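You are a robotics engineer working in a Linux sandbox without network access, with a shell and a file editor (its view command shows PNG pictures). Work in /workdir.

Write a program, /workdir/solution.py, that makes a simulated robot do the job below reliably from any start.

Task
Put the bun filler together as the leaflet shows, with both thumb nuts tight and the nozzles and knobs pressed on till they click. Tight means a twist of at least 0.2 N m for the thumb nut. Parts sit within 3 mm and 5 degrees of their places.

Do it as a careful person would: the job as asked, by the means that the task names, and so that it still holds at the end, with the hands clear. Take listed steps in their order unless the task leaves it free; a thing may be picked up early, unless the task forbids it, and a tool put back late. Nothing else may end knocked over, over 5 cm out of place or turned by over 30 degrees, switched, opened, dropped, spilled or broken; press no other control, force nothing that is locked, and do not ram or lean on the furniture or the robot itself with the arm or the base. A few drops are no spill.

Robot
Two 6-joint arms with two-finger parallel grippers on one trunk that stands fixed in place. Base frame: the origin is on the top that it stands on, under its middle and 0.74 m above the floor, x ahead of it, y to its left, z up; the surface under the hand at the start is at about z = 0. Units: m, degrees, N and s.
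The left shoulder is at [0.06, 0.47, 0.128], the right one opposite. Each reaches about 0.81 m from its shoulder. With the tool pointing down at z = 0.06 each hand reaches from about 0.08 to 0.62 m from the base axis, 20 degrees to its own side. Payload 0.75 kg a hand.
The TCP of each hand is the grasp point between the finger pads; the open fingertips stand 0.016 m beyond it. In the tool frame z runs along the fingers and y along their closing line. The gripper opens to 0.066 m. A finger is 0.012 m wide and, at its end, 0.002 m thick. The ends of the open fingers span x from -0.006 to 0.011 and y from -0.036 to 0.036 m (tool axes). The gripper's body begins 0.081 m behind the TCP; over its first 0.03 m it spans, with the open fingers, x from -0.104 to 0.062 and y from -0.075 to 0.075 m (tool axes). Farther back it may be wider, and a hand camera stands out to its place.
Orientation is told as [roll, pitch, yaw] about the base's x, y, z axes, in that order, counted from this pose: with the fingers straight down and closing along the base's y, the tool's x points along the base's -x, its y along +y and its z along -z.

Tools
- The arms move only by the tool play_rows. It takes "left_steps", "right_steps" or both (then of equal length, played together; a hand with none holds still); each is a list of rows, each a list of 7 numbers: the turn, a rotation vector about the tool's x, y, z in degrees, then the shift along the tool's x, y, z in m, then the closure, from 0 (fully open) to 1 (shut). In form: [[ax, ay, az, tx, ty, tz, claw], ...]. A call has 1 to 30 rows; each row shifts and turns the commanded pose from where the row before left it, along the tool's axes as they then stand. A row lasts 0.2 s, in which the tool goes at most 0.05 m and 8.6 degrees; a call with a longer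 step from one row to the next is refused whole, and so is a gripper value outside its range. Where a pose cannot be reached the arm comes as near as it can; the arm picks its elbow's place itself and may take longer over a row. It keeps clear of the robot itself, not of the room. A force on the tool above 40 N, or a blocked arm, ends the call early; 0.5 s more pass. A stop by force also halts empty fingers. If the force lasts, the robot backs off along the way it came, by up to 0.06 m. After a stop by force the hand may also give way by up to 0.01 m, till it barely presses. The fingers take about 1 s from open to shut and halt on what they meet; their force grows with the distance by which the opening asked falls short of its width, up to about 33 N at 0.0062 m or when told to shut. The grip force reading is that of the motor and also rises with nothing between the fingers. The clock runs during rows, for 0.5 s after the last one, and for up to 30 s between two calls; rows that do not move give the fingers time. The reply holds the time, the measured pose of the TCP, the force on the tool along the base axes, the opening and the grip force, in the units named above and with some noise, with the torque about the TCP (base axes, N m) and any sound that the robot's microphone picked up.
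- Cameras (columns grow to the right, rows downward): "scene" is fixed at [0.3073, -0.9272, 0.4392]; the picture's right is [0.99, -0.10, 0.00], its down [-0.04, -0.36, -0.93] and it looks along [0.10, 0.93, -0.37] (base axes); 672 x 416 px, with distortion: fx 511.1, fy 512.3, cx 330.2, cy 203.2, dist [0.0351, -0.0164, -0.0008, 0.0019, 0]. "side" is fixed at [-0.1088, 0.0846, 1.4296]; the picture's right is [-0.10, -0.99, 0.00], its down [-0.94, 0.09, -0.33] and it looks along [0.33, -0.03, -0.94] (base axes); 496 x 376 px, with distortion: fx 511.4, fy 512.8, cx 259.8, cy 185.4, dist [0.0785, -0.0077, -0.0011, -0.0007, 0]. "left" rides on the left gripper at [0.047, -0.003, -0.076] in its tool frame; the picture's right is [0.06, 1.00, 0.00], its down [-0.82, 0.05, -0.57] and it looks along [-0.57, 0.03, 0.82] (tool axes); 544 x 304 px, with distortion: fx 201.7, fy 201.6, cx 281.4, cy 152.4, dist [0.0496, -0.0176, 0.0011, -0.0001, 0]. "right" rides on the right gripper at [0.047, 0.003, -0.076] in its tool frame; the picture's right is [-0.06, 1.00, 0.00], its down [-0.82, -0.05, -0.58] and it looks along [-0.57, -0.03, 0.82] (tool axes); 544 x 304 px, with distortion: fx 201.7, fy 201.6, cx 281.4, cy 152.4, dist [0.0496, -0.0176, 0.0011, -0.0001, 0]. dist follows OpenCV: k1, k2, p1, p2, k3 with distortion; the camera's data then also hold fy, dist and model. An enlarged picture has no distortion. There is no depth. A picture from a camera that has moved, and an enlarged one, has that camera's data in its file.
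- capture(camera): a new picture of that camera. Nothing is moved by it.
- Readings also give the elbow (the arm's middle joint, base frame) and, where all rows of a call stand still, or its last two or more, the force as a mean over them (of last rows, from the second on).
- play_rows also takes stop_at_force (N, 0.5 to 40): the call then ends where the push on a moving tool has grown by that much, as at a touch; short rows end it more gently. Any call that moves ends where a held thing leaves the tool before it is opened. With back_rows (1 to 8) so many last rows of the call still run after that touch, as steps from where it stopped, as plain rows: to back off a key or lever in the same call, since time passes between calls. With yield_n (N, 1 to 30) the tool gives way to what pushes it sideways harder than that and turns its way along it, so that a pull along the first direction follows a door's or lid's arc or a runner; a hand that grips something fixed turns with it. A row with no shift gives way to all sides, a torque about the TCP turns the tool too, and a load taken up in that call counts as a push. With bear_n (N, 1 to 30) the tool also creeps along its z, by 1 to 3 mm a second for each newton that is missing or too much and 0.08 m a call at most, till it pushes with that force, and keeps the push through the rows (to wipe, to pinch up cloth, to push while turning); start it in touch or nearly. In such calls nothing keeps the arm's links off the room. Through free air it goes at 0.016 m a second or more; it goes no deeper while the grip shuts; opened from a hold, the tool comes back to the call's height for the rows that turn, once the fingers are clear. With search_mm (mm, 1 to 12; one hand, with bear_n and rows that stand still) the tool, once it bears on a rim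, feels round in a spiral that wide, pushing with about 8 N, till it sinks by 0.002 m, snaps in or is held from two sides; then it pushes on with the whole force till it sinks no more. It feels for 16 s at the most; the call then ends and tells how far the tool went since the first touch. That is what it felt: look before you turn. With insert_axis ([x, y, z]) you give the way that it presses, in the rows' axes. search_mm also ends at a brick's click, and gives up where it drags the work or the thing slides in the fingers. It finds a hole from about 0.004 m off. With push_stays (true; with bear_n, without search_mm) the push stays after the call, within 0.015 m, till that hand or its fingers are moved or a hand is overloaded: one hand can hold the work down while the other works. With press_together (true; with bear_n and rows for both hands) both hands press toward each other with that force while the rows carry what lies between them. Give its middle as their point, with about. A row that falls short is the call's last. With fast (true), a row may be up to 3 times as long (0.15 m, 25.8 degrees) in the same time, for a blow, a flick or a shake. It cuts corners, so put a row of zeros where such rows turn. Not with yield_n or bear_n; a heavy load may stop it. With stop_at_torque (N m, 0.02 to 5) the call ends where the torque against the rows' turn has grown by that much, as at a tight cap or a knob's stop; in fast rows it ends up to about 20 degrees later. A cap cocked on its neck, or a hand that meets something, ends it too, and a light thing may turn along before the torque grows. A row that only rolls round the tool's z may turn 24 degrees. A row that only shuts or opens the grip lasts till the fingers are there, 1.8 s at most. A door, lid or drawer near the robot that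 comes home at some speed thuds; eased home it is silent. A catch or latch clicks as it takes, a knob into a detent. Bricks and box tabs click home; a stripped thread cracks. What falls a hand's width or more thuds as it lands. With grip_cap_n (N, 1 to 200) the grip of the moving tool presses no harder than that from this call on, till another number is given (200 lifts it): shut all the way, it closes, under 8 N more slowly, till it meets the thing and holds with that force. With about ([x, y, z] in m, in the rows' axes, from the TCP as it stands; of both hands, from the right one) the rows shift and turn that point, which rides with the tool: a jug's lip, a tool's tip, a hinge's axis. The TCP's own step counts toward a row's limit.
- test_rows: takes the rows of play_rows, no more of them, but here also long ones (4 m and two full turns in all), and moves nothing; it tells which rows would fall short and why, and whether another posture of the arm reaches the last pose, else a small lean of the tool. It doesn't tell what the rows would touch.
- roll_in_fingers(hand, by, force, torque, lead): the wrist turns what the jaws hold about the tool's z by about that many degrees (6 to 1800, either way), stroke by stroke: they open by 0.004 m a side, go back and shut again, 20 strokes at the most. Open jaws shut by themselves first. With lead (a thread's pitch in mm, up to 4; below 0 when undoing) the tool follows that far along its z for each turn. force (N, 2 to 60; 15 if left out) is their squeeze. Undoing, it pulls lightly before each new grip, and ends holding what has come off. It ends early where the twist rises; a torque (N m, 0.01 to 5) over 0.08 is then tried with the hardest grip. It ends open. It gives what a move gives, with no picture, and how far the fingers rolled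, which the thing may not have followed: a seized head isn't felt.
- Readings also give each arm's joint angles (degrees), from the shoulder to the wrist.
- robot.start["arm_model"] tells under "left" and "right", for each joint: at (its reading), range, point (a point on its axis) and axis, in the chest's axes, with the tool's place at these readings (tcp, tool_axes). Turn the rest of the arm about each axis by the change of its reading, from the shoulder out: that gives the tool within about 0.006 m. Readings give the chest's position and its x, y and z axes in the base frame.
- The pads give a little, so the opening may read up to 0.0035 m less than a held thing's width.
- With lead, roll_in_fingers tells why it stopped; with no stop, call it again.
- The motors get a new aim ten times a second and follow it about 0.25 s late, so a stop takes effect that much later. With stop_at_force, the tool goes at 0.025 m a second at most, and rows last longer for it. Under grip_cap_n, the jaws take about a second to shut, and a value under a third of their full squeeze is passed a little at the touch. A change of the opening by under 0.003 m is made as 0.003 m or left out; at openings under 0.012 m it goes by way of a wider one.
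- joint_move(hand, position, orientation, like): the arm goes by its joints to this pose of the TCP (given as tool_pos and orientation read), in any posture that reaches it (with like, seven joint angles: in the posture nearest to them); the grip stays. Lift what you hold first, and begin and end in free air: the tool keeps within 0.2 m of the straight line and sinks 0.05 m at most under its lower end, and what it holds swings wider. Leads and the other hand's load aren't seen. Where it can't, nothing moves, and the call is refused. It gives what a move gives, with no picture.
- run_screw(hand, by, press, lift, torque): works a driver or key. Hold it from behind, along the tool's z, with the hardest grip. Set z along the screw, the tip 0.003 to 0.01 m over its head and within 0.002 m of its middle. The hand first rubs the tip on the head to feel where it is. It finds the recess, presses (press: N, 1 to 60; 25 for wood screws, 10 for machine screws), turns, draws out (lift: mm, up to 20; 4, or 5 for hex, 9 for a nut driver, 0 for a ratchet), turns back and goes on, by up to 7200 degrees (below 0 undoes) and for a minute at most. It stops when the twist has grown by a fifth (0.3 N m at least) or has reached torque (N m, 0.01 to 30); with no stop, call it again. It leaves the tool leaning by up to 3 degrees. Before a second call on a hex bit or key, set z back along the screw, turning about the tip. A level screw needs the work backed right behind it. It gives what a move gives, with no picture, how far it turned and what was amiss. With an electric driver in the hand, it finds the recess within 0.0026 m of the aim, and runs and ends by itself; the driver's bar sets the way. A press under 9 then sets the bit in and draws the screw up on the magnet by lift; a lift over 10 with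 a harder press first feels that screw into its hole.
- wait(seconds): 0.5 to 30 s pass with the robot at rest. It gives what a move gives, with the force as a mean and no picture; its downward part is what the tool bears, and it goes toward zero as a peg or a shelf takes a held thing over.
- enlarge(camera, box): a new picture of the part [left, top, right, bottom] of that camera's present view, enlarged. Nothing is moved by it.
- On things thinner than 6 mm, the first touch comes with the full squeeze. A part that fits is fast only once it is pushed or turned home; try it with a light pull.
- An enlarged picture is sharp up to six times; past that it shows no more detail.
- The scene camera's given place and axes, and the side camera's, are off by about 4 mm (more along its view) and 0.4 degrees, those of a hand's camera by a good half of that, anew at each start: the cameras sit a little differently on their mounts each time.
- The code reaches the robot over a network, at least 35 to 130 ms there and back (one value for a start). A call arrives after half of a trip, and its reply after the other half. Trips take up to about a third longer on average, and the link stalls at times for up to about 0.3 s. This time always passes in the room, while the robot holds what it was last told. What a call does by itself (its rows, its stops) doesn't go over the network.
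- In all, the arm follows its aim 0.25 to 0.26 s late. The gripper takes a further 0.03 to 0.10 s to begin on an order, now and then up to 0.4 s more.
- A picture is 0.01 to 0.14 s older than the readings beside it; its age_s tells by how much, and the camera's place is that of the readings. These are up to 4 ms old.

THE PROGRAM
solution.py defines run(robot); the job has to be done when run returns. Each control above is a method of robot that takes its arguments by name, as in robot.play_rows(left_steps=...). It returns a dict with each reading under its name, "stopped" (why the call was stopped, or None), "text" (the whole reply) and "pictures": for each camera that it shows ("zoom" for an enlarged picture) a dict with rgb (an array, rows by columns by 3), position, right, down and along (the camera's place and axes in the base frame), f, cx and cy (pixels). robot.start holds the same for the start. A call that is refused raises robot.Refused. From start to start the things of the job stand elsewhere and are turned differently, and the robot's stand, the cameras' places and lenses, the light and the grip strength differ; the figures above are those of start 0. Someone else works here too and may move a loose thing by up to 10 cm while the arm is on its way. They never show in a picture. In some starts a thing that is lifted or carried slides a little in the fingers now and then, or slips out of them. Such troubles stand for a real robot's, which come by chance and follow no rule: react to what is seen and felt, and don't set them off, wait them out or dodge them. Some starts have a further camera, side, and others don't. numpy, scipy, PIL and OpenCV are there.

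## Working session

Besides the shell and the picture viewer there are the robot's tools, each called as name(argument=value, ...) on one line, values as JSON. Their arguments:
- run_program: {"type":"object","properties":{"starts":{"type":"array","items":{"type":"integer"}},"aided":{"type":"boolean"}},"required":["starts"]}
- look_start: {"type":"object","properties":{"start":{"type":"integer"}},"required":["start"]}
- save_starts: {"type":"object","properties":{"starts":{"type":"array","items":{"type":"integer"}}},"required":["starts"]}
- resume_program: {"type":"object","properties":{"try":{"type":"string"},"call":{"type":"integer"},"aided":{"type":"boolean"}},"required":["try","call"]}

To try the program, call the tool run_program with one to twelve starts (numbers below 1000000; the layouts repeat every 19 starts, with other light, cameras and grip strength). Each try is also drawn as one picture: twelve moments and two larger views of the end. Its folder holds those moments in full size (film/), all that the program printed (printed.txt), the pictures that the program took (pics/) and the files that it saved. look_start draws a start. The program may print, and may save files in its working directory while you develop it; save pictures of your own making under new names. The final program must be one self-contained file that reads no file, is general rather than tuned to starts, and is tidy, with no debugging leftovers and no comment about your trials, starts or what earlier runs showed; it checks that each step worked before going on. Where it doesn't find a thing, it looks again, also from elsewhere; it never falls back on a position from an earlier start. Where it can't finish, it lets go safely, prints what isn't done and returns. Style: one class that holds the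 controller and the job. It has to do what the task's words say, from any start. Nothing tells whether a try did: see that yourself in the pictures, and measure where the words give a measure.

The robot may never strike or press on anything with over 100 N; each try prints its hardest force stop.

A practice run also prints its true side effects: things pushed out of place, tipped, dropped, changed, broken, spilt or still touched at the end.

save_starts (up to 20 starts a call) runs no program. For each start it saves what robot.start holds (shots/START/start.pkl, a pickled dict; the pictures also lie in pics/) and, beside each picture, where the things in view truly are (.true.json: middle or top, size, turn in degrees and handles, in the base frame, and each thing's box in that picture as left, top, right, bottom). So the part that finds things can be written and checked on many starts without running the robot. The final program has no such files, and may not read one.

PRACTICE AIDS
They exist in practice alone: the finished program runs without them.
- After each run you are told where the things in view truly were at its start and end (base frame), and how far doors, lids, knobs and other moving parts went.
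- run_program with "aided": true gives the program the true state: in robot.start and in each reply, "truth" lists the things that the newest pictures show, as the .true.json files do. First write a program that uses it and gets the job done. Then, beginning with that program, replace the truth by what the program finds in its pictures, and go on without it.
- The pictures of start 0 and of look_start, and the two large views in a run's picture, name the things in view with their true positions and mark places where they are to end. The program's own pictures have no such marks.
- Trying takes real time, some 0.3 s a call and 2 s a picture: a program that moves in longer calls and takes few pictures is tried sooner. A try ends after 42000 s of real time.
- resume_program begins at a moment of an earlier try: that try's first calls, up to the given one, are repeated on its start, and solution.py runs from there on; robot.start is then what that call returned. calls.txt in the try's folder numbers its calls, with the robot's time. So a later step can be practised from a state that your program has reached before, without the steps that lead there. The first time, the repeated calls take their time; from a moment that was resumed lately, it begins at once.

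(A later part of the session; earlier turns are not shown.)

run_program(starts=[762,767,775,760,761,763,764,766,772,773,776,777], aided=false)

```text
start 762: the program ran to its end; ended at 1792 s after 1256 calls; force stops 0; side effects: none; picture: runs/060_start762/film.png
truly, at the start (base frame, m): filler base middle [0.444, -0.09, 0.076], turned 84.0 degrees; inlet valve middle [0.361, 0.19, 0.011], turned -115.0 degrees; outlet valve middle [0.227, -0.109, 0.011], turned -44.0 degrees; pump barrel middle [0.322, -0.034, 0.035], turned 90.0 degrees; piston middle [0.379, -0.299, 0.044], turned -159.0 degrees; rod guide middle [0.153, -0.201, 0.008], turned 134.0 degrees; inlet valve middle [0.316, -0.152, 0.011], turned -35.0 degrees; outlet valve middle [0.433, -0.369, 0.011], turned -27.0 degrees; pump barrel middle [0.14, 0.161, 0.035], turned 97.0 degrees; piston middle [0.267, -0.182, 0.044], turned 15.0 degrees; rod guide middle [0.552, -0.323, 0.008], turned 123.0 degrees; clamp plate middle [0.225, 0.343, 0.005], turned -45.0 degrees; push bar middle [0.436, 0.22, 0.007], turned 98.0 degrees; hopper lid middle [0.558, 0.269, 0.018], turned -29.0 degrees; thumb nut middle [0.285, -0.393, 0.011], turned -58.0 degrees; nozzle middle [0.122, -0.311, 0.018], turned -147.0 degrees
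truly, at the end (base frame, m): filler base middle [0.444, -0.091, 0.076], turned 84.0 degrees; inlet valve middle [0.43, -0.056, 0.047], turned -165.0 degrees; outlet valve middle [0.485, -0.062, 0.047], turned -80.0 degrees; pump barrel middle [0.43, -0.055, 0.071], turned 84.0 degrees; piston middle [0.43, -0.055, 0.108], turned -137.0 degrees; rod guide middle [0.435, -0.002, 0.108], turned 117.0 degrees; inlet valve middle [0.436, -0.003, 0.047], turned -53.0 degrees; outlet valve middle [0.491, -0.009, 0.047], turned -3.0 degrees; pump barrel middle [0.436, -0.002, 0.071], turned 120.0 degrees; piston middle [0.435, -0.002, 0.108], turned -13.0 degrees; rod guide middle [0.43, -0.055, 0.108], turned 162.0 degrees; clamp plate middle [0.432, -0.029, 0.048], turned -96.0 degrees; push bar middle [0.432, -0.029, 0.135], turned 84.0 degrees; hopper lid middle [0.426, -0.202, 0.161], turned -125.0 degrees; thumb nut middle [0.424, -0.114, 0.063], turned -162.0 degrees; nozzle middle [0.492, -0.008, 0.07], turned 52.0 degrees
Setback: the inlet valve is not where it was

start 767: the program ran to its end; ended at 1775 s after 1285 calls; force stops 0; side effects: none; picture: runs/060_start767/film.png
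truly, at the start (base frame, m): filler base middle [0.366, -0.009, 0.076], turned -87.0 degrees; inlet valve middle [0.485, 0.109, 0.011], turned 51.0 degrees; outlet valve middle [0.494, 0.155, 0.011], turned 61.0 degrees; pump barrel middle [0.164, 0.005, 0.035], turned -72.0 degrees; piston middle [0.256, -0.175, 0.044], turned -114.0 degrees; rod guide middle [0.477, -0.404, 0.008], turned -159.0 degrees; inlet valve middle [0.327, -0.221, 0.011], turned 8.0 degrees; outlet valve middle [0.155, 0.123, 0.011], turned 133.0 degrees; pump barrel middle [0.452, 0.427, 0.035], turned 98.0 degrees; piston middle [0.212, -0.233, 0.044], turned -167.0 degrees; rod guide middle [0.304, -0.363, 0.008], turned -134.0 degrees; clamp plate middle [0.217, 0.28, 0.005], turned 22.0 degrees; push bar middle [0.39, 0.257, 0.007], turned 146.0 degrees; hopper lid middle [0.548, 0.313, 0.018], turned -38.0 degrees; thumb nut middle [0.124, -0.258, 0.011], turned -112.0 degrees; nozzle middle [0.138, -0.161, 0.018], turned 142.0 degrees
truly, at the end (base frame, m): filler base middle [0.366, -0.009, 0.076], turned -87.0 degrees; outlet valve middle [0.332, -0.098, 0.047], turned 4.0 degrees; pump barrel middle [0.387, -0.095, 0.071], turned 109.0 degrees; piston middle [0.387, -0.095, 0.108], turned -124.0 degrees; rod guide middle [0.384, -0.042, 0.108], turned -111.0 degrees; inlet valve middle [0.386, -0.041, 0.047], turned 26.0 degrees; outlet valve middle [0.329, -0.044, 0.047], turned 152.0 degrees; pump barrel middle [0.384, -0.042, 0.071], turned 40.0 degrees; piston middle [0.384, -0.042, 0.108], turned 174.0 degrees; rod guide middle [0.387, -0.094, 0.108], turned -117.0 degrees; clamp plate middle [0.385, -0.069, 0.048], turned -87.0 degrees; push bar middle [0.387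, -0.069, 0.135], turned 93.0 degrees; hopper lid middle [0.366, 0.102, 0.161], turned -50.0 degrees; thumb nut middle [0.391, -0.153, 0.063], turned 11.0 degrees; nozzle middle [0.332, -0.098, 0.07], turned 44.0 degrees; thumb nut middle [0.382, 0.017, 0.063], turned 52.0 degrees
Setback: the barrel is not between the fingers
Setback: the thumb nut is not between the fingers

start 775: the program ran to its end; ended at 1703 s after 1161 calls; force stops 0; side effects: none; picture: runs/060_start775/film.png
truly, at the start (base frame, m): filler base middle [0.397, -0.03, 0.076], turned -90.0 degrees; inlet valve middle [0.213, -0.082, 0.011], turned -26.0 degrees; outlet valve middle [0.256, -0.064, 0.011], turned 71.0 degrees; pump barrel middle [0.256, 0.113, 0.035], turned -77.0 degrees; piston middle [0.244, -0.181, 0.044], turned 4.0 degrees; rod guide middle [0.521, -0.413, 0.008], turned -122.0 degrees; inlet valve middle [0.325, -0.354, 0.011], turned -81.0 degrees; outlet valve middle [0.258, 0.01, 0.011], turned 113.0 degrees; pump barrel middle [0.494, 0.199, 0.035], turned -130.0 degrees; piston middle [0.28, -0.243, 0.044], turned 5.0 degrees; rod guide middle [0.137, -0.088, 0.008], turned 172.0 degrees; clamp plate middle [0.307, 0.347, 0.005], turned 21.0 degrees; push bar middle [0.346, 0.202, 0.007], turned 169.0 degrees; hopper lid middle [0.518, 0.35, 0.018], turned -103.0 degrees; thumb nut middle [0.278, -0.123, 0.011], turned 0.0 degrees; nozzle middle [0.263, -0.406, 0.018], turned 82.0 degrees
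truly, at the end (base frame, m): filler base middle [0.397, -0.03, 0.076], turned -90.0 degrees; inlet valve middle [0.415, -0.063, 0.047], turned -57.0 degrees; outlet valve middle [0.359, -0.063, 0.047], turned 57.0 degrees; pump barrel middle [0.415, -0.063, 0.071], turned -106.0 degrees; piston middle [0.414, -0.117, 0.108], turned -11.0 degrees; rod guide middle [0.414, -0.116, 0.108], turned -78.0 degrees; inlet valve middle [0.416, -0.117, 0.047], turned -66.0 degrees; outlet valve middle [0.359, -0.117, 0.047], turned 98.0 degrees; pump barrel middle [0.414, -0.117, 0.071], turned -167.0 degrees; piston middle [0.414, -0.064, 0.108], turned 10.0 degrees; rod guide middle [0.414, -0.063, 0.108], turned 157.0 degrees; clamp plate middle [0.415, -0.09, 0.048], turned -90.0 degrees; push bar middle [0.415, -0.09, 0.135], turned 90.0 degrees; hopper lid middle [0.402, 0.082, 0.161], turned -133.0 degrees; thumb nut middle [0.415, -0.175, 0.063], turned 23.0 degrees; nozzle middle [0.359, -0.117, 0.07], turned -148.0 degrees
Setback: the barrel is not where it was
Setback: the nozzle is not where it was

start 760: the program ran to its end; ended at 1873 s after 1406 calls; force stops 0; side effects: none; picture: runs/060_start760/film.png
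truly, at the start (base frame, m): filler base middle [0.404, 0.005, 0.076], turned -90.0 degrees; inlet valve middle [0.282, 0.111, 0.011], turned -2.0 degrees; outlet valve middle [0.475, -0.188, 0.011], turned 172.0 degrees; pump barrel middle [0.193, 0.233, 0.035], turned -137.0 degrees; piston middle [0.638, -0.284, 0.044], turned 81.0 degrees; rod guide middle [0.469, -0.263, 0.008], turned 119.0 degrees; inlet valve middle [0.323, -0.285, 0.011], turned 68.0 degrees; outlet valve middle [0.444, -0.332, 0.011], turned -169.0 degrees; pump barrel middle [0.245, 0.395, 0.035], turned -36.0 degrees; piston middle [0.156, -0.262, 0.044], turned -156.0 degrees; rod guide middle [0.513, -0.074, 0.008], turned -97.0 degrees; clamp plate middle [0.17, 0.075, 0.005], turned 67.0 degrees; push bar middle [0.381, 0.266, 0.007], turned -153.0 degrees; hopper lid middle [0.585, 0.338, 0.018], turned 109.0 degrees; thumb nut middle [0.34, -0.228, 0.011], turned 26.0 degrees; nozzle middle [0.169, -0.168, 0.018], turned 114.0 degrees
truly, at the end (base frame, m): filler base middle [0.404, 0.005, 0.076], turned -90.0 degrees; inlet valve middle [0.421, -0.083, 0.047], turned -32.0 degrees; outlet valve middle [0.365, -0.083, 0.047], turned 128.0 degrees; pump barrel middle [0.42, -0.029, 0.071], turned -120.0 degrees; piston middle [0.421, -0.083, 0.108], turned 103.0 degrees; rod guide middle [0.42, -0.029, 0.108], turned 161.0 degrees; inlet valve middle [0.421, -0.029, 0.047], turned 84.0 degrees; outlet valve middle [0.365, -0.029, 0.047], turned -125.0 degrees; pump barrel middle [0.421, -0.083, 0.071], turned -80.0 degrees; piston middle [0.42, -0.029, 0.108], turned -169.0 degrees; rod guide middle [0.421, -0.084, 0.108], turned -85.0 degrees; clamp plate middle [0.422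, -0.056, 0.048], turned 91.0 degrees; push bar middle [0.421, -0.056, 0.135], turned 89.0 degrees; hopper lid middle [0.408, 0.116, 0.161], turned 79.0 degrees; thumb nut middle [0.421, 0.03, 0.063], turned 50.0 degrees; nozzle middle [0.365, -0.083, 0.07], turned -147.0 degrees
Setback: the knob is not home

start 761: the program ran to its end; ended at 1890 s after 1346 calls; force stops 0; side effects: none; picture: runs/060_start761/film.png
truly, at the start (base frame, m): filler base middle [0.348, 0.02, 0.076], turned -90.0 degrees; inlet valve middle [0.078, 0.018, 0.011], turned 62.0 degrees; outlet valve middle [0.233, -0.157, 0.011], turned -95.0 degrees; pump barrel middle [0.468, 0.396, 0.035], turned -179.0 degrees; piston middle [0.447, -0.284, 0.044], turned -8.0 degrees; rod guide middle [0.098, -0.147, 0.008], turned -172.0 degrees; inlet valve middle [0.332, -0.217, 0.011], turned -8.0 degrees; outlet valve middle [0.459, -0.119, 0.011], turned 118.0 degrees; pump barrel middle [0.312, 0.318, 0.035], turned -24.0 degrees; piston middle [0.449, 0.033, 0.044], turned -173.0 degrees; rod guide middle [0.059, -0.079, 0.008], turned -20.0 degrees; clamp plate middle [0.211, 0.349, 0.005], turned 92.0 degrees; push bar middle [0.395, 0.283, 0.007], turned -76.0 degrees; hopper lid middle [0.589, 0.316, 0.018], turned -136.0 degrees; thumb nut middle [0.341, -0.307, 0.011], turned -43.0 degrees; nozzle middle [0.164, -0.216, 0.018], turned 174.0 degrees
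truly, at the end (base frame, m): filler base middle [0.348, 0.02, 0.076], turned -90.0 degrees; inlet valve middle [0.366, -0.066, 0.047], turned -14.0 degrees; pump barrel middle [0.364, -0.067, 0.071], turned 120.0 degrees; piston middle [0.365, -0.013, 0.108], turned 26.0 degrees; rod guide middle [0.364, -0.013, 0.108], turned 159.0 degrees; inlet valve middle [0.365, -0.013, 0.047], turned 7.0 degrees; outlet valve middle [0.309, -0.066, 0.047], turned 119.0 degrees; pump barrel middle [0.365, -0.012, 0.071], turned -44.0 degrees; piston middle [0.364, -0.067, 0.108], turned 161.0 degrees; rod guide middle [0.364, -0.067, 0.108], turned -66.0 degrees; clamp plate middle [0.364, -0.039, 0.048], turned 90.0 degrees; push bar middle [0.364, -0.04, 0.135], turned -90.0 degrees; hopper lid middle [0.352, 0.132, 0.161], turned -125.0 degrees; thumb nut middle [0.365, -0.125, 0.063], turned -12.0 degrees; nozzle middle [0.309, -0.014, 0.07], turned -64.0 degrees; thumb nut middle [0.365, 0.045, 0.063], turned 16.0 degrees
Setback: the thumb nut is not where it was
Setback: the nozzle is not between the fingers
Setback: the lid is not between the fingers

start 763: the program ran to its end; ended at 1864 s after 1317 calls; force stops 0; side effects: none; picture: runs/060_start763/film.png
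truly, at the start (base frame, m): filler base middle [0.397, -0.03, 0.076], turned -90.0 degrees; inlet valve middle [0.223, -0.129, 0.011], turned -15.0 degrees; outlet valve middle [0.502, -0.176, 0.011], turned -11.0 degrees; pump barrel middle [0.399, 0.182, 0.035], turned 104.0 degrees; piston middle [0.507, -0.045, 0.044], turned -97.0 degrees; rod guide middle [0.23, -0.391, 0.008], turned -113.0 degrees; inlet valve middle [0.251, -0.2, 0.011], turned -144.0 degrees; outlet valve middle [0.24, 0.138, 0.011], turned 126.0 degrees; pump barrel middle [0.339, 0.258, 0.035], turned 80.0 degrees; piston middle [0.487, -0.255, 0.044], turned 12.0 degrees; rod guide middle [0.404, -0.245, 0.008], turned -90.0 degrees; clamp plate middle [0.129, 0.265, 0.005], turned 46.0 degrees; push bar middle [0.437, 0.275, 0.007], turned -148.0 degrees; hopper lid middle [0.606, 0.331, 0.018], turned 118.0 degrees; thumb nut middle [0.281, -0.08, 0.011], turned -3.0 degrees; nozzle middle [0.169, -0.205, 0.018], turned 171.0 degrees
truly, at the end (base frame, m): filler base middle [0.397, -0.03, 0.076], turned -90.0 degrees; inlet valve middle [0.415, -0.063, 0.047], turned -31.0 degrees; outlet valve middle [0.359, -0.064, 0.047], turned -27.0 degrees; pump barrel middle [0.414, -0.118, 0.071], turned 75.0 degrees; piston middle [0.414, -0.118, 0.108], turned -100.0 degrees; rod guide middle [0.414, -0.118, 0.108], turned -96.0 degrees; outlet valve middle [0.359, -0.118, 0.047], turned 81.0 degrees; pump barrel middle [0.414, -0.064, 0.071], turned 2.0 degrees; piston middle [0.414, -0.064, 0.108], turned 34.0 degrees; rod guide middle [0.414, -0.064, 0.108], turned -58.0 degrees; clamp plate middle [0.415, -0.091, 0.048], turned 90.0 degrees; push bar middle [0.415, -0.091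, 0.135], turned 91.0 degrees; hopper lid middle [0.403, 0.081, 0.161], turned 88.0 degrees; thumb nut middle [0.415, -0.005, 0.063], turned 15.0 degrees; nozzle middle [0.359, -0.117, 0.07], turned -21.0 degrees; thumb nut middle [0.415, -0.175, 0.063], turned 44.0 degrees
Setback: the rod guide has shifted too far in the fingers

start 764: the program ran to its end; ended at 1902 s after 1337 calls; force stops 0; side effects: none; picture: runs/060_start764/film.png
truly, at the start (base frame, m): filler base middle [0.398, 0.17, 0.076], turned -90.0 degrees; inlet valve middle [0.138, 0.036, 0.011], turned -80.0 degrees; outlet valve middle [0.252, -0.135, 0.011], turned -113.0 degrees; pump barrel middle [0.27, 0.474, 0.035], turned 40.0 degrees; piston middle [0.472, -0.088, 0.044], turned 6.0 degrees; rod guide middle [0.539, -0.238, 0.008], turned -56.0 degrees; inlet valve middle [0.339, -0.119, 0.011], turned -47.0 degrees; outlet valve middle [0.429, -0.118, 0.011], turned 177.0 degrees; pump barrel middle [0.288, 0.351, 0.035], turned 100.0 degrees; piston middle [0.261, 0.12, 0.044], turned 55.0 degrees; rod guide middle [0.268, 0.235, 0.008], turned -153.0 degrees; clamp plate middle [0.135, 0.221, 0.005], turned 50.0 degrees; push bar middle [0.503, 0.449, 0.007], turned 110.0 degrees; hopper lid middle [0.636, 0.505, 0.018], turned -36.0 degrees; thumb nut middle [0.344, -0.21, 0.011], turned -94.0 degrees; nozzle middle [0.19, -0.046, 0.018], turned 134.0 degrees
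truly, at the end (base frame, m): filler base middle [0.394, 0.169, 0.076], turned -91.0 degrees; inlet valve middle [0.41, 0.136, 0.047], turned -98.0 degrees; outlet valve middle [0.354, 0.137, 0.047], turned -69.0 degrees; pump barrel middle [0.41, 0.136, 0.071], turned -2.0 degrees; piston middle [0.409, 0.082, 0.108], turned 53.0 degrees; rod guide middle [0.408, 0.083, 0.108], turned -14.0 degrees; inlet valve middle [0.409, 0.082, 0.047], turned -19.0 degrees; outlet valve middle [0.353, 0.083, 0.047], turned -125.0 degrees; pump barrel middle [0.408, 0.082, 0.071], turned 2.0 degrees; piston middle [0.41, 0.136, 0.108], turned 100.0 degrees; rod guide middle [0.409, 0.137, 0.108], turned -153.0 degrees; clamp plate middle [0.409, 0.11, 0.048], turned 89.0 degrees; push bar middle [0.409, 0.109, 0.135], turned 88.0 degrees; hopper lid middle [0.401, 0.28, 0.161], turned -68.0 degrees; thumb nut middle [0.407, 0.024, 0.063], turned -92.0 degrees; nozzle middle [0.353, 0.083, 0.07], turned 10.0 degrees
Setback: the left hand cannot turn freely

start 766: the program ran to its end; ended at 1754 s after 1303 calls; force stops 0; side effects: none; picture: runs/060_start766/film.png
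truly, at the start (base frame, m): filler base middle [0.408, 0.063, 0.076], turned -88.0 degrees; inlet valve middle [0.308, 0.159, 0.011], turned -166.0 degrees; outlet valve middle [0.25, 0.097, 0.011], turned -103.0 degrees; pump barrel middle [0.691, 0.32, 0.035], turned 154.0 degrees; piston middle [0.457, -0.249, 0.044], turned 101.0 degrees; rod guide middle [0.3, -0.029, 0.008], turned -100.0 degrees; inlet valve middle [0.234, 0.179, 0.011], turned -164.0 degrees; outlet valve middle [0.504, 0.077, 0.011], turned 103.0 degrees; pump barrel middle [0.421, 0.28, 0.035], turned -68.0 degrees; piston middle [0.105, -0.104, 0.044], turned -47.0 degrees; rod guide middle [0.4, -0.232, 0.008], turned 102.0 degrees; clamp plate middle [0.27, 0.414, 0.005], turned 67.0 degrees; push bar middle [0.528, 0.296, 0.007], turned -172.0 degrees; hopper lid middle [0.477, 0.406, 0.018], turned -153.0 degrees; thumb nut middle [0.254, -0.143, 0.011], turned -67.0 degrees; nozzle middle [0.584, -0.258, 0.018], turned 155.0 degrees
truly, at the end (base frame, m): filler base middle [0.408, 0.063, 0.076], turned -88.0 degrees; inlet valve middle [0.429, -0.023, 0.047], turned -179.0 degrees; outlet valve middle [0.371, 0.028, 0.047], turned -101.0 degrees; pump barrel middle [0.429, -0.024, 0.071], turned 98.0 degrees; piston middle [0.427, 0.031, 0.108], turned 174.0 degrees; rod guide middle [0.426, 0.031, 0.108], turned -84.0 degrees; inlet valve middle [0.427, 0.03, 0.047], turned -147.0 degrees; outlet valve middle [0.372, -0.025, 0.047], turned 60.0 degrees; pump barrel middle [0.427, 0.031, 0.071], turned -54.0 degrees; piston middle [0.429, -0.024, 0.108], turned -76.0 degrees; rod guide middle [0.428, -0.024, 0.108], turned 120.0 degrees; clamp plate middle [0.429, 0.003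, 0.048], turned -88.0 degrees; push bar middle [0.427, 0.004, 0.135], turned 92.0 degrees; hopper lid middle [0.409, 0.175, 0.161], turned 179.0 degrees; thumb nut middle [0.431, -0.081, 0.063], turned -90.0 degrees; nozzle middle [0.372, -0.025, 0.071], turned 20.0 degrees
Setback: the push bar has shifted too far in the fingers
Setback: the push bar has shifted too far in the fingers

start 772: the program ran to its end; ended at 4066 s after 2634 calls; force stops 0; side effects: none; picture: runs/060_start772/film.png
truly, at the start (base frame, m): filler base middle [0.437, 0.015, 0.076], turned -90.0 degrees; inlet valve middle [0.277, 0.172, 0.011], turned -1.0 degrees; outlet valve middle [0.257, -0.146, 0.011], turned 178.0 degrees; pump barrel middle [0.407, 0.257, 0.035], turned 13.0 degrees; piston middle [0.574, -0.354, 0.044], turned 24.0 degrees; rod guide middle [0.079, -0.09, 0.008], turned -19.0 degrees; inlet valve middle [0.199, 0.201, 0.011], turned 51.0 degrees; outlet valve middle [0.26, 0.046, 0.011], turned -124.0 degrees; pump barrel middle [0.397, 0.4, 0.035], turned -60.0 degrees; piston middle [0.248, -0.374, 0.044], turned 115.0 degrees; rod guide middle [0.487, -0.249, 0.008], turned 170.0 degrees; clamp plate middle [0.172, 0.305, 0.005], turned 179.0 degrees; push bar middle [0.13, 0.004, 0.007], turned -16.0 degrees; hopper lid middle [0.513, 0.318, 0.018], turned 89.0 degrees; thumb nut middle [0.409, -0.455, 0.011], turned 42.0 degrees; nozzle middle [0.499, -0.342, 0.018], turned -91.0 degrees
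truly, at the end (base frame, m): filler base middle [0.437, 0.016, 0.076], turned -90.0 degrees; inlet valve middle [0.454, -0.072, 0.047], turned -16.0 degrees; outlet valve middle [0.398, -0.018, 0.048], turned 178.0 degrees; pump barrel middle [0.455, -0.017, 0.071], turned -1.0 degrees; piston middle [0.462, -0.012, 0.11], turned 56.0 degrees; rod guide middle [0.079, -0.09, 0.008], turned -19.0 degrees; inlet valve middle [0.454, -0.017, 0.047], turned 65.0 degrees; outlet valve middle [0.398, -0.071, 0.047], turned -154.0 degrees; pump barrel middle [0.454, -0.072, 0.071], turned -105.0 degrees; piston middle [0.342, -0.1, 0.01], turned 154.0 degrees; rod guide middle [0.487, -0.249, 0.008], turned 170.0 degrees; clamp plate middle [0.454, -0.045, 0.048], turned 90.0 degrees; push bar middle [0.13, 0.004, 0.007], turned -16.0 degrees; hopper lid middle [0.513, 0.318, 0.018], turned 89.0 degrees; thumb nut middle [0.455, 0.04, 0.063], turned 92.0 degrees; nozzle middle [0.499, -0.342, 0.018], turned -91.0 degrees
Setback: the nozzle is not where it was
Setback: the thumb nut is not between the fingers
Setback: the piston is not at its seat
Setback: the piston has shifted too far in the fingers
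Setback: the piston has shifted too far in the fingers
Setback: the piston is not where it was
Setback: the right hand does not get to its place
Setback: the left hand does not get to its place
Setback: the right hand does not get to its place
Setback: the piston has shifted too far in the fingers
Setback: the piston has shifted too far in the fingers
Setback: the right hand does not get to its place
Setback: the left hand does not get to its place
Setback: the left hand does not get to its place
Setback: the piston has shifted too far in the fingers
Setback: the piston has shifted too far in the fingers
FAILED 9

start 773: the program ran to its end; ended at 1621 s after 1183 calls; force stops 0; side effects: none; picture: runs/060_start773/film.png
truly, at the start (base frame, m): filler base middle [0.397, -0.03, 0.076], turned -90.0 degrees; inlet valve middle [0.196, -0.104, 0.011], turned -8.0 degrees; outlet valve middle [0.51, 0.083, 0.011], turned -29.0 degrees; pump barrel middle [0.284, 0.148, 0.035], turned 13.0 degrees; piston middle [0.259, -0.422, 0.044], turned -91.0 degrees; rod guide middle [0.375, -0.239, 0.008], turned -113.0 degrees; inlet valve middle [0.505, -0.023, 0.011], turned 68.0 degrees; outlet valve middle [0.286, 0.055, 0.011], turned -4.0 degrees; pump barrel middle [0.339, 0.405, 0.035], turned 24.0 degrees; piston middle [0.445, -0.33, 0.044], turned 29.0 degrees; rod guide middle [0.196, -0.233, 0.008], turned -50.0 degrees; clamp plate middle [0.193, 0.262, 0.005], turned -154.0 degrees; push bar middle [0.432, 0.389, 0.007], turned 83.0 degrees; hopper lid middle [0.566, 0.262, 0.018], turned 34.0 degrees; thumb nut middle [0.22, -0.166, 0.011], turned -115.0 degrees; nozzle middle [0.276, -0.085, 0.018], turned 152.0 degrees
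truly, at the end (base frame, m): filler base middle [0.397, -0.03, 0.076], turned -90.0 degrees; outlet valve middle [0.359, -0.117, 0.048], turned -103.0 degrees; pump barrel middle [0.414, -0.117, 0.071], turned -2.0 degrees; piston middle [0.415, -0.117, 0.108], turned -60.0 degrees; rod guide middle [0.415, -0.117, 0.108], turned -126.0 degrees; inlet valve middle [0.414, -0.118, 0.047], turned 53.0 degrees; outlet valve middle [0.359, -0.064, 0.047], turned -5.0 degrees; pump barrel middle [0.414, -0.064, 0.071], turned -66.0 degrees; piston middle [0.414, -0.064, 0.108], turned 58.0 degrees; rod guide middle [0.414, -0.064, 0.108], turned -49.0 degrees; clamp plate middle [0.414, -0.091, 0.048], turned 90.0 degrees; push bar middle [0.414, -0.09, 0.135], turned 90.0 degrees; hopper lid middle [0.402, 0.081, 0.161], turned 19.0 degrees; thumb nut middle [0.415, -0.005, 0.063], turned -108.0 degrees; nozzle middle [0.36, -0.063, 0.07], turned 60.0 degrees; thumb nut middle [0.415, -0.175, 0.063], turned 24.0 degrees

start 776: the program ran to its end; ended at 1613 s after 1156 calls; force stops 0; side effects: none; picture: runs/060_start776/film.png
truly, at the start (base frame, m): filler base middle [0.397, -0.03, 0.076], turned -90.0 degrees; inlet valve middle [0.302, -0.035, 0.011], turned 45.0 degrees; outlet valve middle [0.171, -0.299, 0.011], turned -130.0 degrees; pump barrel middle [0.238, 0.057, 0.035], turned 120.0 degrees; piston middle [0.276, -0.115, 0.044], turned 5.0 degrees; rod guide middle [0.244, -0.036, 0.008], turned -44.0 degrees; inlet valve middle [0.139, -0.199, 0.011], turned -5.0 degrees; outlet valve middle [0.473, -0.238, 0.011], turned 22.0 degrees; pump barrel middle [0.101, 0.169, 0.035], turned 51.0 degrees; piston middle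 [0.366, -0.373, 0.044], turned -2.0 degrees; rod guide middle [0.292, -0.409, 0.008], turned 34.0 degrees; clamp plate middle [0.298, 0.352, 0.005], turned 83.0 degrees; push bar middle [0.496, 0.023, 0.007], turned 95.0 degrees; hopper lid middle [0.511, 0.283, 0.018], turned 119.0 degrees; thumb nut middle [0.22, -0.319, 0.011], turned 12.0 degrees; nozzle middle [0.493, -0.44, 0.018], turned -9.0 degrees
truly, at the end (base frame, m): filler base middle [0.397, -0.03, 0.076], turned -90.0 degrees; inlet valve middle [0.415, -0.117, 0.047], turned 75.0 degrees; outlet valve middle [0.36, -0.116, 0.047], turned -146.0 degrees; pump barrel middle [0.414, -0.064, 0.071], turned 90.0 degrees; piston middle [0.414, -0.064, 0.108], turned -11.0 degrees; rod guide middle [0.415, -0.117, 0.108], turned -60.0 degrees; inlet valve middle [0.415, -0.063, 0.047], turned -35.0 degrees; outlet valve middle [0.359, -0.064, 0.047], turned 36.0 degrees; pump barrel middle [0.414, -0.117, 0.071], turned 20.0 degrees; piston middle [0.415, -0.117, 0.108], turned 30.0 degrees; rod guide middle [0.414, -0.064, 0.108], turned 78.0 degrees; clamp plate middle [0.414, -0.091, 0.048], turned 90.0 degrees; push bar middle [0.415, -0.091, 0.135], turned 91.0 degrees; hopper lid middle [0.402, 0.082, 0.161], turned 84.0 degrees; thumb nut middle [0.415, -0.175, 0.063], turned 35.0 degrees; nozzle middle [0.359, -0.064, 0.071], turned -144.0 degrees

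start 777: the program ran to its end; ended at 1709 s after 1239 calls; force stops 0; side effects: none; picture: runs/060_start777/film.png
truly, at the start (base frame, m): filler base middle [0.394, -0.03, 0.076], turned -90.0 degrees; inlet valve middle [0.144, 0.148, 0.011], turned 28.0 degrees; outlet valve middle [0.287, -0.018, 0.011], turned -35.0 degrees; pump barrel middle [0.504, 0.067, 0.035], turned 177.0 degrees; piston middle [0.175, -0.031, 0.044], turned 47.0 degrees; rod guide middle [0.299, -0.419, 0.008], turned -32.0 degrees; inlet valve middle [0.495, 0.148, 0.011], turned 19.0 degrees; outlet valve middle [0.1, 0.168, 0.011], turned -107.0 degrees; pump barrel middle [0.376, 0.239, 0.035], turned -119.0 degrees; piston middle [0.223, -0.354, 0.044], turned 41.0 degrees; rod guide middle [0.117, -0.231, 0.008], turned 138.0 degrees; clamp plate middle [0.294, 0.293, 0.005], turned 87.0 degrees; push bar middle [0.259, 0.098, 0.007], turned 121.0 degrees; hopper lid middle [0.566, 0.298, 0.018], turned 5.0 degrees; thumb nut middle [0.124, -0.107, 0.011], turned -177.0 degrees; nozzle middle [0.299, -0.281, 0.018], turned -3.0 degrees
truly, at the end (base frame, m): filler base middle [0.394, -0.03, 0.076], turned -90.0 degrees; inlet valve middle [0.412, -0.063, 0.047], turned -3.0 degrees; outlet valve middle [0.356, -0.063, 0.047], turned -81.0 degrees; pump barrel middle [0.411, -0.118, 0.071], turned -154.0 degrees; piston middle [0.411, -0.064, 0.108], turned 12.0 degrees; rod guide middle [0.411, -0.118, 0.108], turned -2.0 degrees; inlet valve middle [0.411, -0.118, 0.047], turned -89.0 degrees; outlet valve middle [0.355, -0.117, 0.047], turned -138.0 degrees; pump barrel middle [0.411, -0.064, 0.071], turned 179.0 degrees; piston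 middle [0.411, -0.118, 0.108], turned 55.0 degrees; rod guide middle [0.41, -0.064, 0.108], turned 123.0 degrees; clamp plate middle [0.412, -0.092, 0.048], turned 90.0 degrees; push bar middle [0.412, -0.091, 0.135], turned 91.0 degrees; hopper lid middle [0.4, 0.081, 0.161], turned -26.0 degrees; thumb nut middle [0.411, -0.175, 0.063], turned 160.0 degrees; nozzle middle [0.355, -0.064, 0.07], turned -151.0 degrees
Setback: the knob is not home
```

```bash
cd /workdir && ./sm 060 772 | cut -c1-900; for s in 762 767 775 760 761 763 764 766 773 776 777; do echo $s $(./lg 060 $s | grep -E "DONE|FAILED|Error"); done
```

```text
[69 102s] base [437.35 14.4 0. -0. -0. -90.59] leaflet [553.35 -77.32 0. 0. 0. -1.13]
 285s] MISSING [] !!Setback: the nozzle is not where it was
315s 0 inlet: <left 20/20 7.5 h20> ~ press(16,False) =[-0.1 0.1 -0.4 0.3 0. -0.]  
361s 1 inlet: <1s> <right 10/10 4.3 h10> press(16,False) =[0.3 0.3 -0.2 -0.3 0.2 0.]  
424s 2 outlet: press(16,False) =[0.1 0.4 1. -0.4 0.2 0.]  
457s 3 outlet: <right 5/5 3.9 h5> press(16,False) =[-0.1 -0. -0.8 0.5 -0.5 -0.]  
495s 4 barrel: <left 25/25 5.6 h25> press(6,False) =[-0.4 0.3 -1.5 0.2 -0.3 0.]  
529s 5 barrel: <0s> <right 10/10 2.7 h10> press(6,False) =[-0.4 0.3 -1.8 -0.3 1.2 0.]  
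587s 6 clamp: <0s> <right 20/20 4.7 h20> press(6,False) =[-0. 0.3 0.5 -0.7 0.3 0.5]  
649s 7 thumb: <right 25/25 13.6 h25> =[0.3 0. 8.2 -0.3 -1.5 0.]   strokesleft24tilt3,-6/e44 ~ screwed(True,115) =[-0.2 -0.2 0.7 -0.7 -0.5 -0.]  
1167s 8 thumb: <right 5/5 2.1 h5> STOP[the held thing left the tool; the comman] !!Setback: the thumb nut is not between the fingers
1185s 8 thumb: 1190s] MISSING [] <right 5/5 2.3 h5> =[0. -0.1 7.8 -0.4 -0.4 0.]   strokesright120tilt-4,5/e71 screwed(True,33) =[0.2 0. 0.5 -0.4 -0.1 0.]  
1402s 9 piston: <right 25/25 5.7 h25> press(16,False) !!Setback: the piston is not at its seat
1481s 9 piston: 1669s] MISSING ['piston'] <right 25/25 6.1 h25> ~ stuck40.5] !!Setback: the piston has shifted too far in the fingers
1718s 9 piston: 1739s] MISSING [] <right 20/20 8.6 h20> ~ stuck41.2] stuck41.] !!Setback: the piston has shifted too far in the fingers
1804s 9 piston: <right 20/20 7.6 h20> !!Setback: the piston is not where it was
1812s 9 piston: 1989s] MISSING ['piston'] !!Setback: the right hand does not get to its place
2028s 9 piston: 2198s] MISSING ['piston'] <left 30/30 7.7 h30> !!Setback: the left hand does not get to its place
2234s 9 piston: 2396s] MISSING ['piston'] <right 30/30 8.9 h30> !!Setback: the right hand does not get to its place
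2435s 9 piston: 2620s] MISSING ['piston'] <right 25/25 10.1 h25> stuck41.6] ~ stuck41.3] !!Setback: the piston has shifted too far in the fingers
2683s 9 piston: 2858s] MISSING ['piston'] <right 25/25 10.2 h25> ~ stuck41.6] stuck40.7] !!Setback: the piston has shifted too far in the fingers
2923s 9 piston: 3094s] MISSING ['piston'] <right 30/30 10.5 h30> ~ stuck41.3] !!Setback: the right hand does not get to its place
3146s 9 piston: 3313s] MISSING ['piston'] <left 40/40 11.3 h40> !!Setback: the left hand does not get to its place
3352s 9 piston: 3531s] MISSING ['piston'] <left 35/35 12.0 h35> !!Setback: the left hand does not get to its place
3573s 9 piston: 3744s] MISSING ['piston'] <right 25/25 12.1 h25> ~ stuck41.7] ~ stuck40.8] !!Setback: the piston has shifted too far in the fingers
3809s 9 piston: 3990s] MISSING ['piston'] <right 25/25 12.0 h25> ~ stuck41.3] ~ stuck41.2] !!Setback: the piston has shifted too far in the fingers
[2625 4043s] FAILED 9
762 [1252 1785s] DONE 19
767 [1281 1768s] DONE 19
775 [1157 1697s] DONE 19
760 [1402 1867s] DONE 19
761 [1342 1884s] DONE 19
763 [1313 1858s] DONE 19
764 [1333 1896s] DONE 19
766 [1299 1748s] DONE 19
773 [1179 1614s] DONE 19
776 [1152 1606s] DONE 19
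777 [1235 1703s] DONE 19
```

View /workdir/runs/060_start772/film.png

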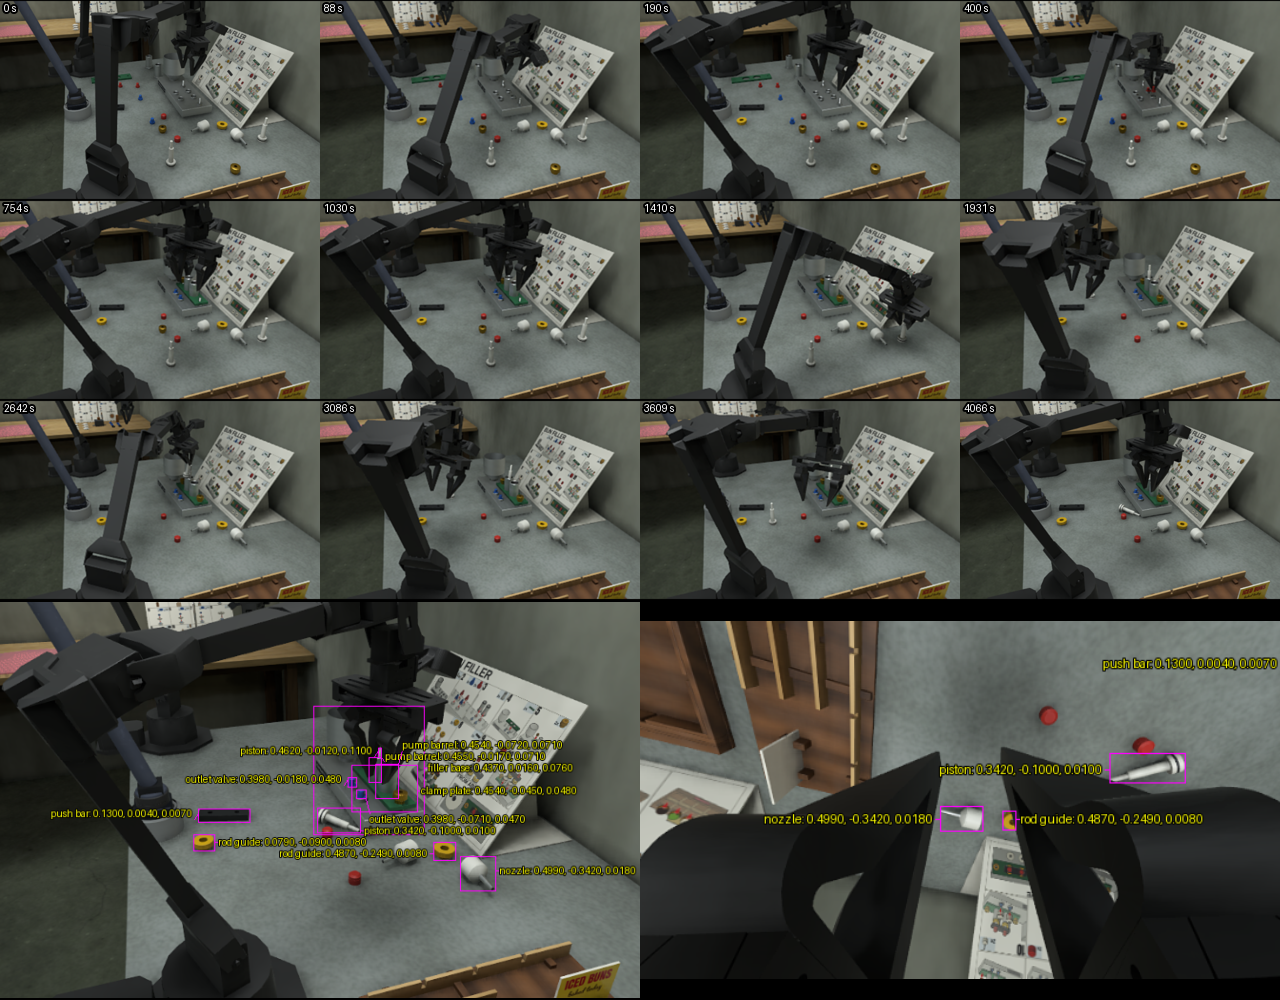

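```bash
cd /workdir && ./lg 060 772 | awk '/STEP 9/{c++} c==1' | cut -c1-260; ls runs/060_start772/dbg | awk -F_ '$1>=1030 && $1<=1100' | tr '\n' ' '
```

```text
[1114 1402s] STEP 9 piston
[1114 1402s] PLAN piston [243. -376. -1.] right 25/25 cost 6.0 h25 to seat 0s
[1114 1402s] PLAN piston [573. -360. -2.] right 25/25 cost 5.7 h25 to seat 0s
[1114 1402s] PICK piston right [573. -360. -2.] cost 5.69 slant 0.00 lean 25.00
[1117 1406s] locate seek q0.55 e139 [0.2 3.5 2.8 0.2 -0.6 -0.]
[1118 1408s] settle True 1 [0.9 0.1 1.4]
[1119 1408s] locate seek q0.55 e178 [-0.7 -0.2 2.2 0. 0.1 0.]
[1120 1410s] settle True 1 [-0.2 1.3 0.]
[1123 1413s] measure_hold fit q0.52 e180 [0.9 -0.7 -0.7 -0.2 -1.6 0.]
[1123 1413s] measure_hold seek q0.52 e180 [0.9 -0.7 -0.6 -0.1 -1.8 0.]
[1123 1413s] hold [4.5 -0.3 11.9] axis [-23.6 0.6] w 12.60
[1126 1418s] measure_hold fit q0.47 e362 [-0.2 0.2 -0. 0.1 -0. -0.]
[1126 1418s] measure_hold seek q0.47 e362 [-0.2 0.2 -0. 0.2 -0.1 -0.]
[1126 1418s] hold [4.7 -0.3 11.8] axis [-23.6 0.5] w 12.60
[1126 1418s] measure_filler seek q0.46 e1009 [-0. -0.1 0.7 0.3 0. -0.6]
[1126 1418s] measure_seat fit q0.56 e152 [-0.1 -0.2 -0. -0. 0.2 0.]
[1127 1420s] settle True 1 [-0.4 0.8 0.5]
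[1128 1421s] stir from [-0.6 0.4 39.8] F [6.7, 8.3, -0.6]
[1130 1426s] bear 9 [-0.9 -1.7 0.1] [1.7 -0.8 38.9] F [-4.3, -5.4, 8.8] 12.60
[1131 1427s] bear 15 [-2.6 -3.8 -6.5] [3.8 -2.5 32.3] F [4.7, 5.9, 16.8] 12.60
[1132 1429s] stir from [0.9 0.3 31.8] F [6.1, 8.7, 7.0]
[1134 1433s] bear 9 [-0.7 -2.1 0.5] [2.2 -0.7 31.4] F [-1.5, -2.6, 11.0] 12.60
[1135 1435s] bear 15 [-2.8 -4.1 -4.3] [4.1 -2.7 26.6] F [-2.5, -4.3, 14.3] 12.60
[1136 1436s] stir from [0.8 -0.1 26.4] F [6.9, 7.9, 6.1]
[1138 1441s] bear 9 [-0.7 -1.8 0.6] [1.8 -0.6 26.1] F [-4.7, -5.7, 10.1] 12.60
[1139 1443s] bear 15 [-3. -4.4 -6.2] [4.5 -2.9 19.3] F [-3.0, -4.1, 13.1] 12.60
[1140 1444s] stir from [0.6 0.1 19.2] F [6.3, 7.2, 6.5]
[1142 1449s] bear 9 [-1. -1.9 0.5] [1.9 -1. 18.6] F [-2.4, -4.7, 11.3] 12.60
[1143 1450s] bear 15 [-2.5 -3.8 -5.] [3.8 -2.5 13.2] F [-0.1, -1.2, 15.9] 12.60
[1144 1452s] stir from [0.8 0.5 13.] F [6.0, 6.1, 6.7]
[1146 1456s] bear 9 [-0.9 -2.4 0.3] [2.5 -0.9 12.3] F [-3.3, -3.7, 12.3] 12.60
[1147 1458s] bear 15 [-3.2 -5.1 -6.8] [5.2 -3.1 5.2] F [-1.3, -1.7, 14.6] 12.60
[1148 1459s] stir from [1.6 -0.3 5.1] F [5.0, 5.7, 3.9]
[1150 1464s] bear 9 [-1.2 -2.8 0.4] [2.8 -1.1 4.5] F [-5.1, -6.5, 10.9] 12.60
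[1151 1466s] bear 15 [-2.9 -4.8 -5.2] [4.8 -2.8 -1.1] F [0.2, -0.9, 16.8] 12.60
[1151 1466s] SINK True [4.8 -2.8 -1.1] F [0.2, -0.9, 16.8]
[1157 1472s] PRESS 16 False 6:-2.2,-3.9,-1.2/12 8:-1.9,-3.7,-1.5/18 11:-2.0,-3.6,-1.5/15 14:-2.2,-3.7,-1.5/14 16:-2.4,-4.0,-1.5/15 0:-0.5,-2.0,-1.6/12
[1163 1479s] measure_filler seek q0.36 e1519 [0.3 0.3 0.8 0.5 0.1 0.]
[1163 1479s] placement fit q0.29 e201 [-0.1 -0.2 -0.9 0. 1. -0.]
[1163 1479s] placement seek q0.31 e203 [-0.5 -0.2 -4.4 0.4 1.6 -0.]
[1163 1479s] PRINT Setback: the piston is not at its seat
```

```bash
cd /workdir && for r in 052 054 060; do for d in runs/${r}_start*; do s=${d##*start}; ./lg $r $s | grep -E "PLACED piston" | sed "s/^/$r $s /"; done; done | cut -c1-120
```

```text
052 190 [967 1248s] PLACED piston [-0. 0.1 1.1 0.4 -0.1 0.] clicked False 
052 190 [1008 1311s] PLACED piston [-0.4 -0. -0.7 -0. 0.6 0.] clicked False 
052 191 [769 1103s] PLACED piston [-0.9 0.4 -0.2 0.2 1.6 -0.] clicked False 
052 191 [816 1176s] PLACED piston [-0.4 -0. -0.8 0.6 0.1 0.] clicked False 
052 192 [959 1244s] PLACED piston [1. -0.2 -0.6 -0.6 -1.5 -0.] clicked False 
052 192 [994 1292s] PLACED piston [0.4 0.5 0.4 0. -0.4 0.] clicked False 
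052 193 [783 1115s] PLACED piston [-0. 0.5 1.1 0.3 0.4 -0.] clicked False 
052 193 [818 1164s] PLACED piston [-0.2 -0.2 -0.2 0.2 -0.2 -0.] clicked False 
052 194 [888 1229s] PLACED piston [-0.1 0.1 0.6 0.2 0.2 -0.] clicked False 
052 194 [954 1335s] PLACED piston [0.4 1. -2. 1.3 -0.6 -0.] clicked False 
052 195 [815 1117s] PLACED piston [-0.2 0. 1.1 0.2 0.2 0.] clicked False 
052 195 [858 1184s] PLACED piston [0.1 -0.1 0.8 -0.4 -1.3 0.] clicked False 
052 200 [870 1236s] PLACED piston [-0.7 0.4 -1.5 0.3 1.1 -0.] clicked False 
052 200 [915 1309s] PLACED piston [-0.6 -0. 0.5 0.2 0.6 -0.] clicked False 
052 202 [979 1194s] PLACED piston [-0.1 0.2 -0.3 0.4 -0.1 0.] clicked False 
052 202 [1020 1255s] PLACED piston [-0.6 0.1 -0.2 0.1 0.9 0.] clicked False 
052 203 [846 1159s] PLACED piston [-0.2 0.1 -0.4 0.2 0. 0.] clicked False 
052 203 [887 1222s] PLACED piston [-0.4 -0.2 0.6 -0.4 -0.3 -0.] clicked False 
052 204 [918 1262s] PLACED piston [-0.1 0.5 -0.8 0.4 0.5 -0.] clicked False 
052 204 [954 1313s] PLACED piston [-1. 0.1 -1.7 0.8 0.9 0.] clicked False 
052 206 [842 1181s] PLACED piston [0.2 0.2 1.1 0. 0.1 -0.] clicked False 
052 206 [874 1222s] PLACED piston [-0.7 -0.6 0.9 -0. -0.5 -0.] clicked False 
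052 207 [897 1260s] PLACED piston [-0.6 0.3 -0. 0.6 0.8 0.] clicked False 
052 207 [940 1326s] PLACED piston [0. -0.2 0.4 -0.5 -0.9 -0.] clicked False 
054 380 [949 1265s] PLACED piston [-0.2 0.7 0.8 1. 0.4 0.] clicked False 
054 380 [997 1341s] PLACED piston [-1.3 0.6 -1.6 1.4 1.6 0.] clicked False 
054 385 [828 1167s] PLACED piston [-0.4 0.1 0.5 0.3 0.5 -0.] clicked False 
054 385 [864 1223s] PLACED piston [-0.2 -0.1 0.2 -0.1 0.2 -0.] clicked False 
054 386 [937 1182s] PLACED piston [0.7 0.6 -2.8 1. -1.1 0.] clicked False 
054 386 [980 1245s] PLACED piston [-0.4 -0.1 0.8 -0. 0.4 -0.] clicked False 
054 387 [828 1171s] PLACED piston [0.3 -0.2 1.1 -0.4 -0.2 0.] clicked False 
054 387 [877 1245s] PLACED piston [-0.6 -0.2 0.3 -0.1 -0. -0.] clicked False 
054 388 [932 1473s] PLACED piston [-0.1 0.4 0.8 0.6 0.2 0.] clicked False 
054 388 [978 1547s] PLACED piston [-0.3 -0.4 0.1 0.4 0. 0.] clicked False 
054 389 [780 1063s] PLACED piston [0.1 -0.3 0.1 -0.2 0. 0.] clicked False 
054 389 [835 1151s] PLACED piston [-1.3 0.4 -3. 1.6 1.4 0.] clicked False 
054 390 [1011 1428s] PLACED piston [-0.4 -0.2 0.3 0.4 0.4 0.] clicked False 
054 390 [1061 1507s] PLACED piston [-0.4 -0. 0.8 -0.1 0.6 -0.] clicked False 
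054 391 [841 1152s] PLACED piston [-0.1 0.3 1.1 0.3 0.3 0.] clicked False 
054 391 [886 1223s] PLACED piston [-0.4 -0.2 0.5 0.2 0.1 0.] clicked False 
054 394 [922 1269s] PLACED piston [-0.3 0.1 0.2 0.5 0.2 0.] clicked False 
054 394 [959 1319s] PLACED piston [-0.4 0. 0.2 0.2 0.4 -0.] clicked False 
054 395 [761 1074s] PLACED piston [-0.4 0.5 -1.2 0.8 0.8 -0.] clicked False 
054 395 [798 1128s] PLACED piston [-0.2 0. 1.4 -0.7 -0.8 -0.] clicked False 
054 398 [807 1080s] PLACED piston [0.4 0.3 1.3 0.2 -0.2 0.] clicked False 
054 398 [852 1147s] PLACED piston [-0.4 -0.3 1.2 0.1 -0.3 0.] clicked False 
060 760 [981 1315s] PLACED piston [-1. 0.4 -1.1 0.9 1.3 -0.] clicked False 
060 760 [1023 1378s] PLACED piston [-0.6 0.3 0.2 0.1 1.3 -0.] clicked False 
060 761 [984 1346s] PLACED piston [-0.4 0.1 0.2 0.4 0.5 0.] clicked False 
060 761 [1048 1448s] PLACED piston [-0.3 -0.3 1.1 0. 0.4 -0.] clicked False 
060 762 [856 1205s] PLACED piston [-0. -0.1 1.1 -0.1 0.1 -0.] clicked False 
060 762 [898 1268s] PLACED piston [-0. -0.6 -1.6 -0.4 -0.8 -0.] clicked False 
060 763 [848 1199s] PLACED piston [-0.8 0.8 -2.9 1. 1.5 -0.] clicked False 
060 763 [887 1256s] PLACED piston [-0.8 0.4 -2.3 0.8 1. -0.] clicked False 
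060 764 [965 1358s] PLACED piston [-0.2 0.6 -0.5 0.9 0.2 -0.] clicked False 
060 764 [1017 1438s] PLACED piston [0.2 0.6 -0.5 0.8 -0.4 -0.] clicked False 
060 766 [876 1166s] PLACED piston [0.8 0.5 -0.4 0.8 -1.1 0.] clicked False 
060 766 [927 1246s] PLACED piston [-0.1 0.4 1.2 -0.3 0.9 -0.] clicked False 
060 767 [858 1218s] PLACED piston [-0.3 0.3 0.6 0.6 0.4 0.] clicked False 
060 767 [892 1265s] PLACED piston [-0. -0.3 0.3 -0.3 -0.2 -0.] clicked False 
060 773 [846 1150s] PLACED piston [0.1 0.2 1.2 0.1 0.1 -0.] clicked False 
060 773 [887 1215s] PLACED piston [0.1 -0. 0.1 -0.1 -0.5 0.] clicked False 
060 775 [831 1204s] PLACED piston [-0.4 0.3 0.4 0.5 0.4 -0.] clicked False 
060 775 [871 1265s] PLACED piston [-0.1 -0.1 1.4 0.3 -0.3 0.] clicked False 
060 776 [846 1177s] PLACED piston [-0.2 0.3 0. 0.3 0.4 -0.] clicked False 
060 776 [879 1225s] PLACED piston [-0.3 0.2 1.2 0.3 0.5 -0.] clicked False 
060 777 [810 1136s] PLACED piston [-0.1 -0.2 0.7 0.1 -0.2 0.] clicked False 
060 777 [851 1201s] PLACED piston [0.1 -0.1 0.2 -0.1 -0.1 0.] clicked False 
```

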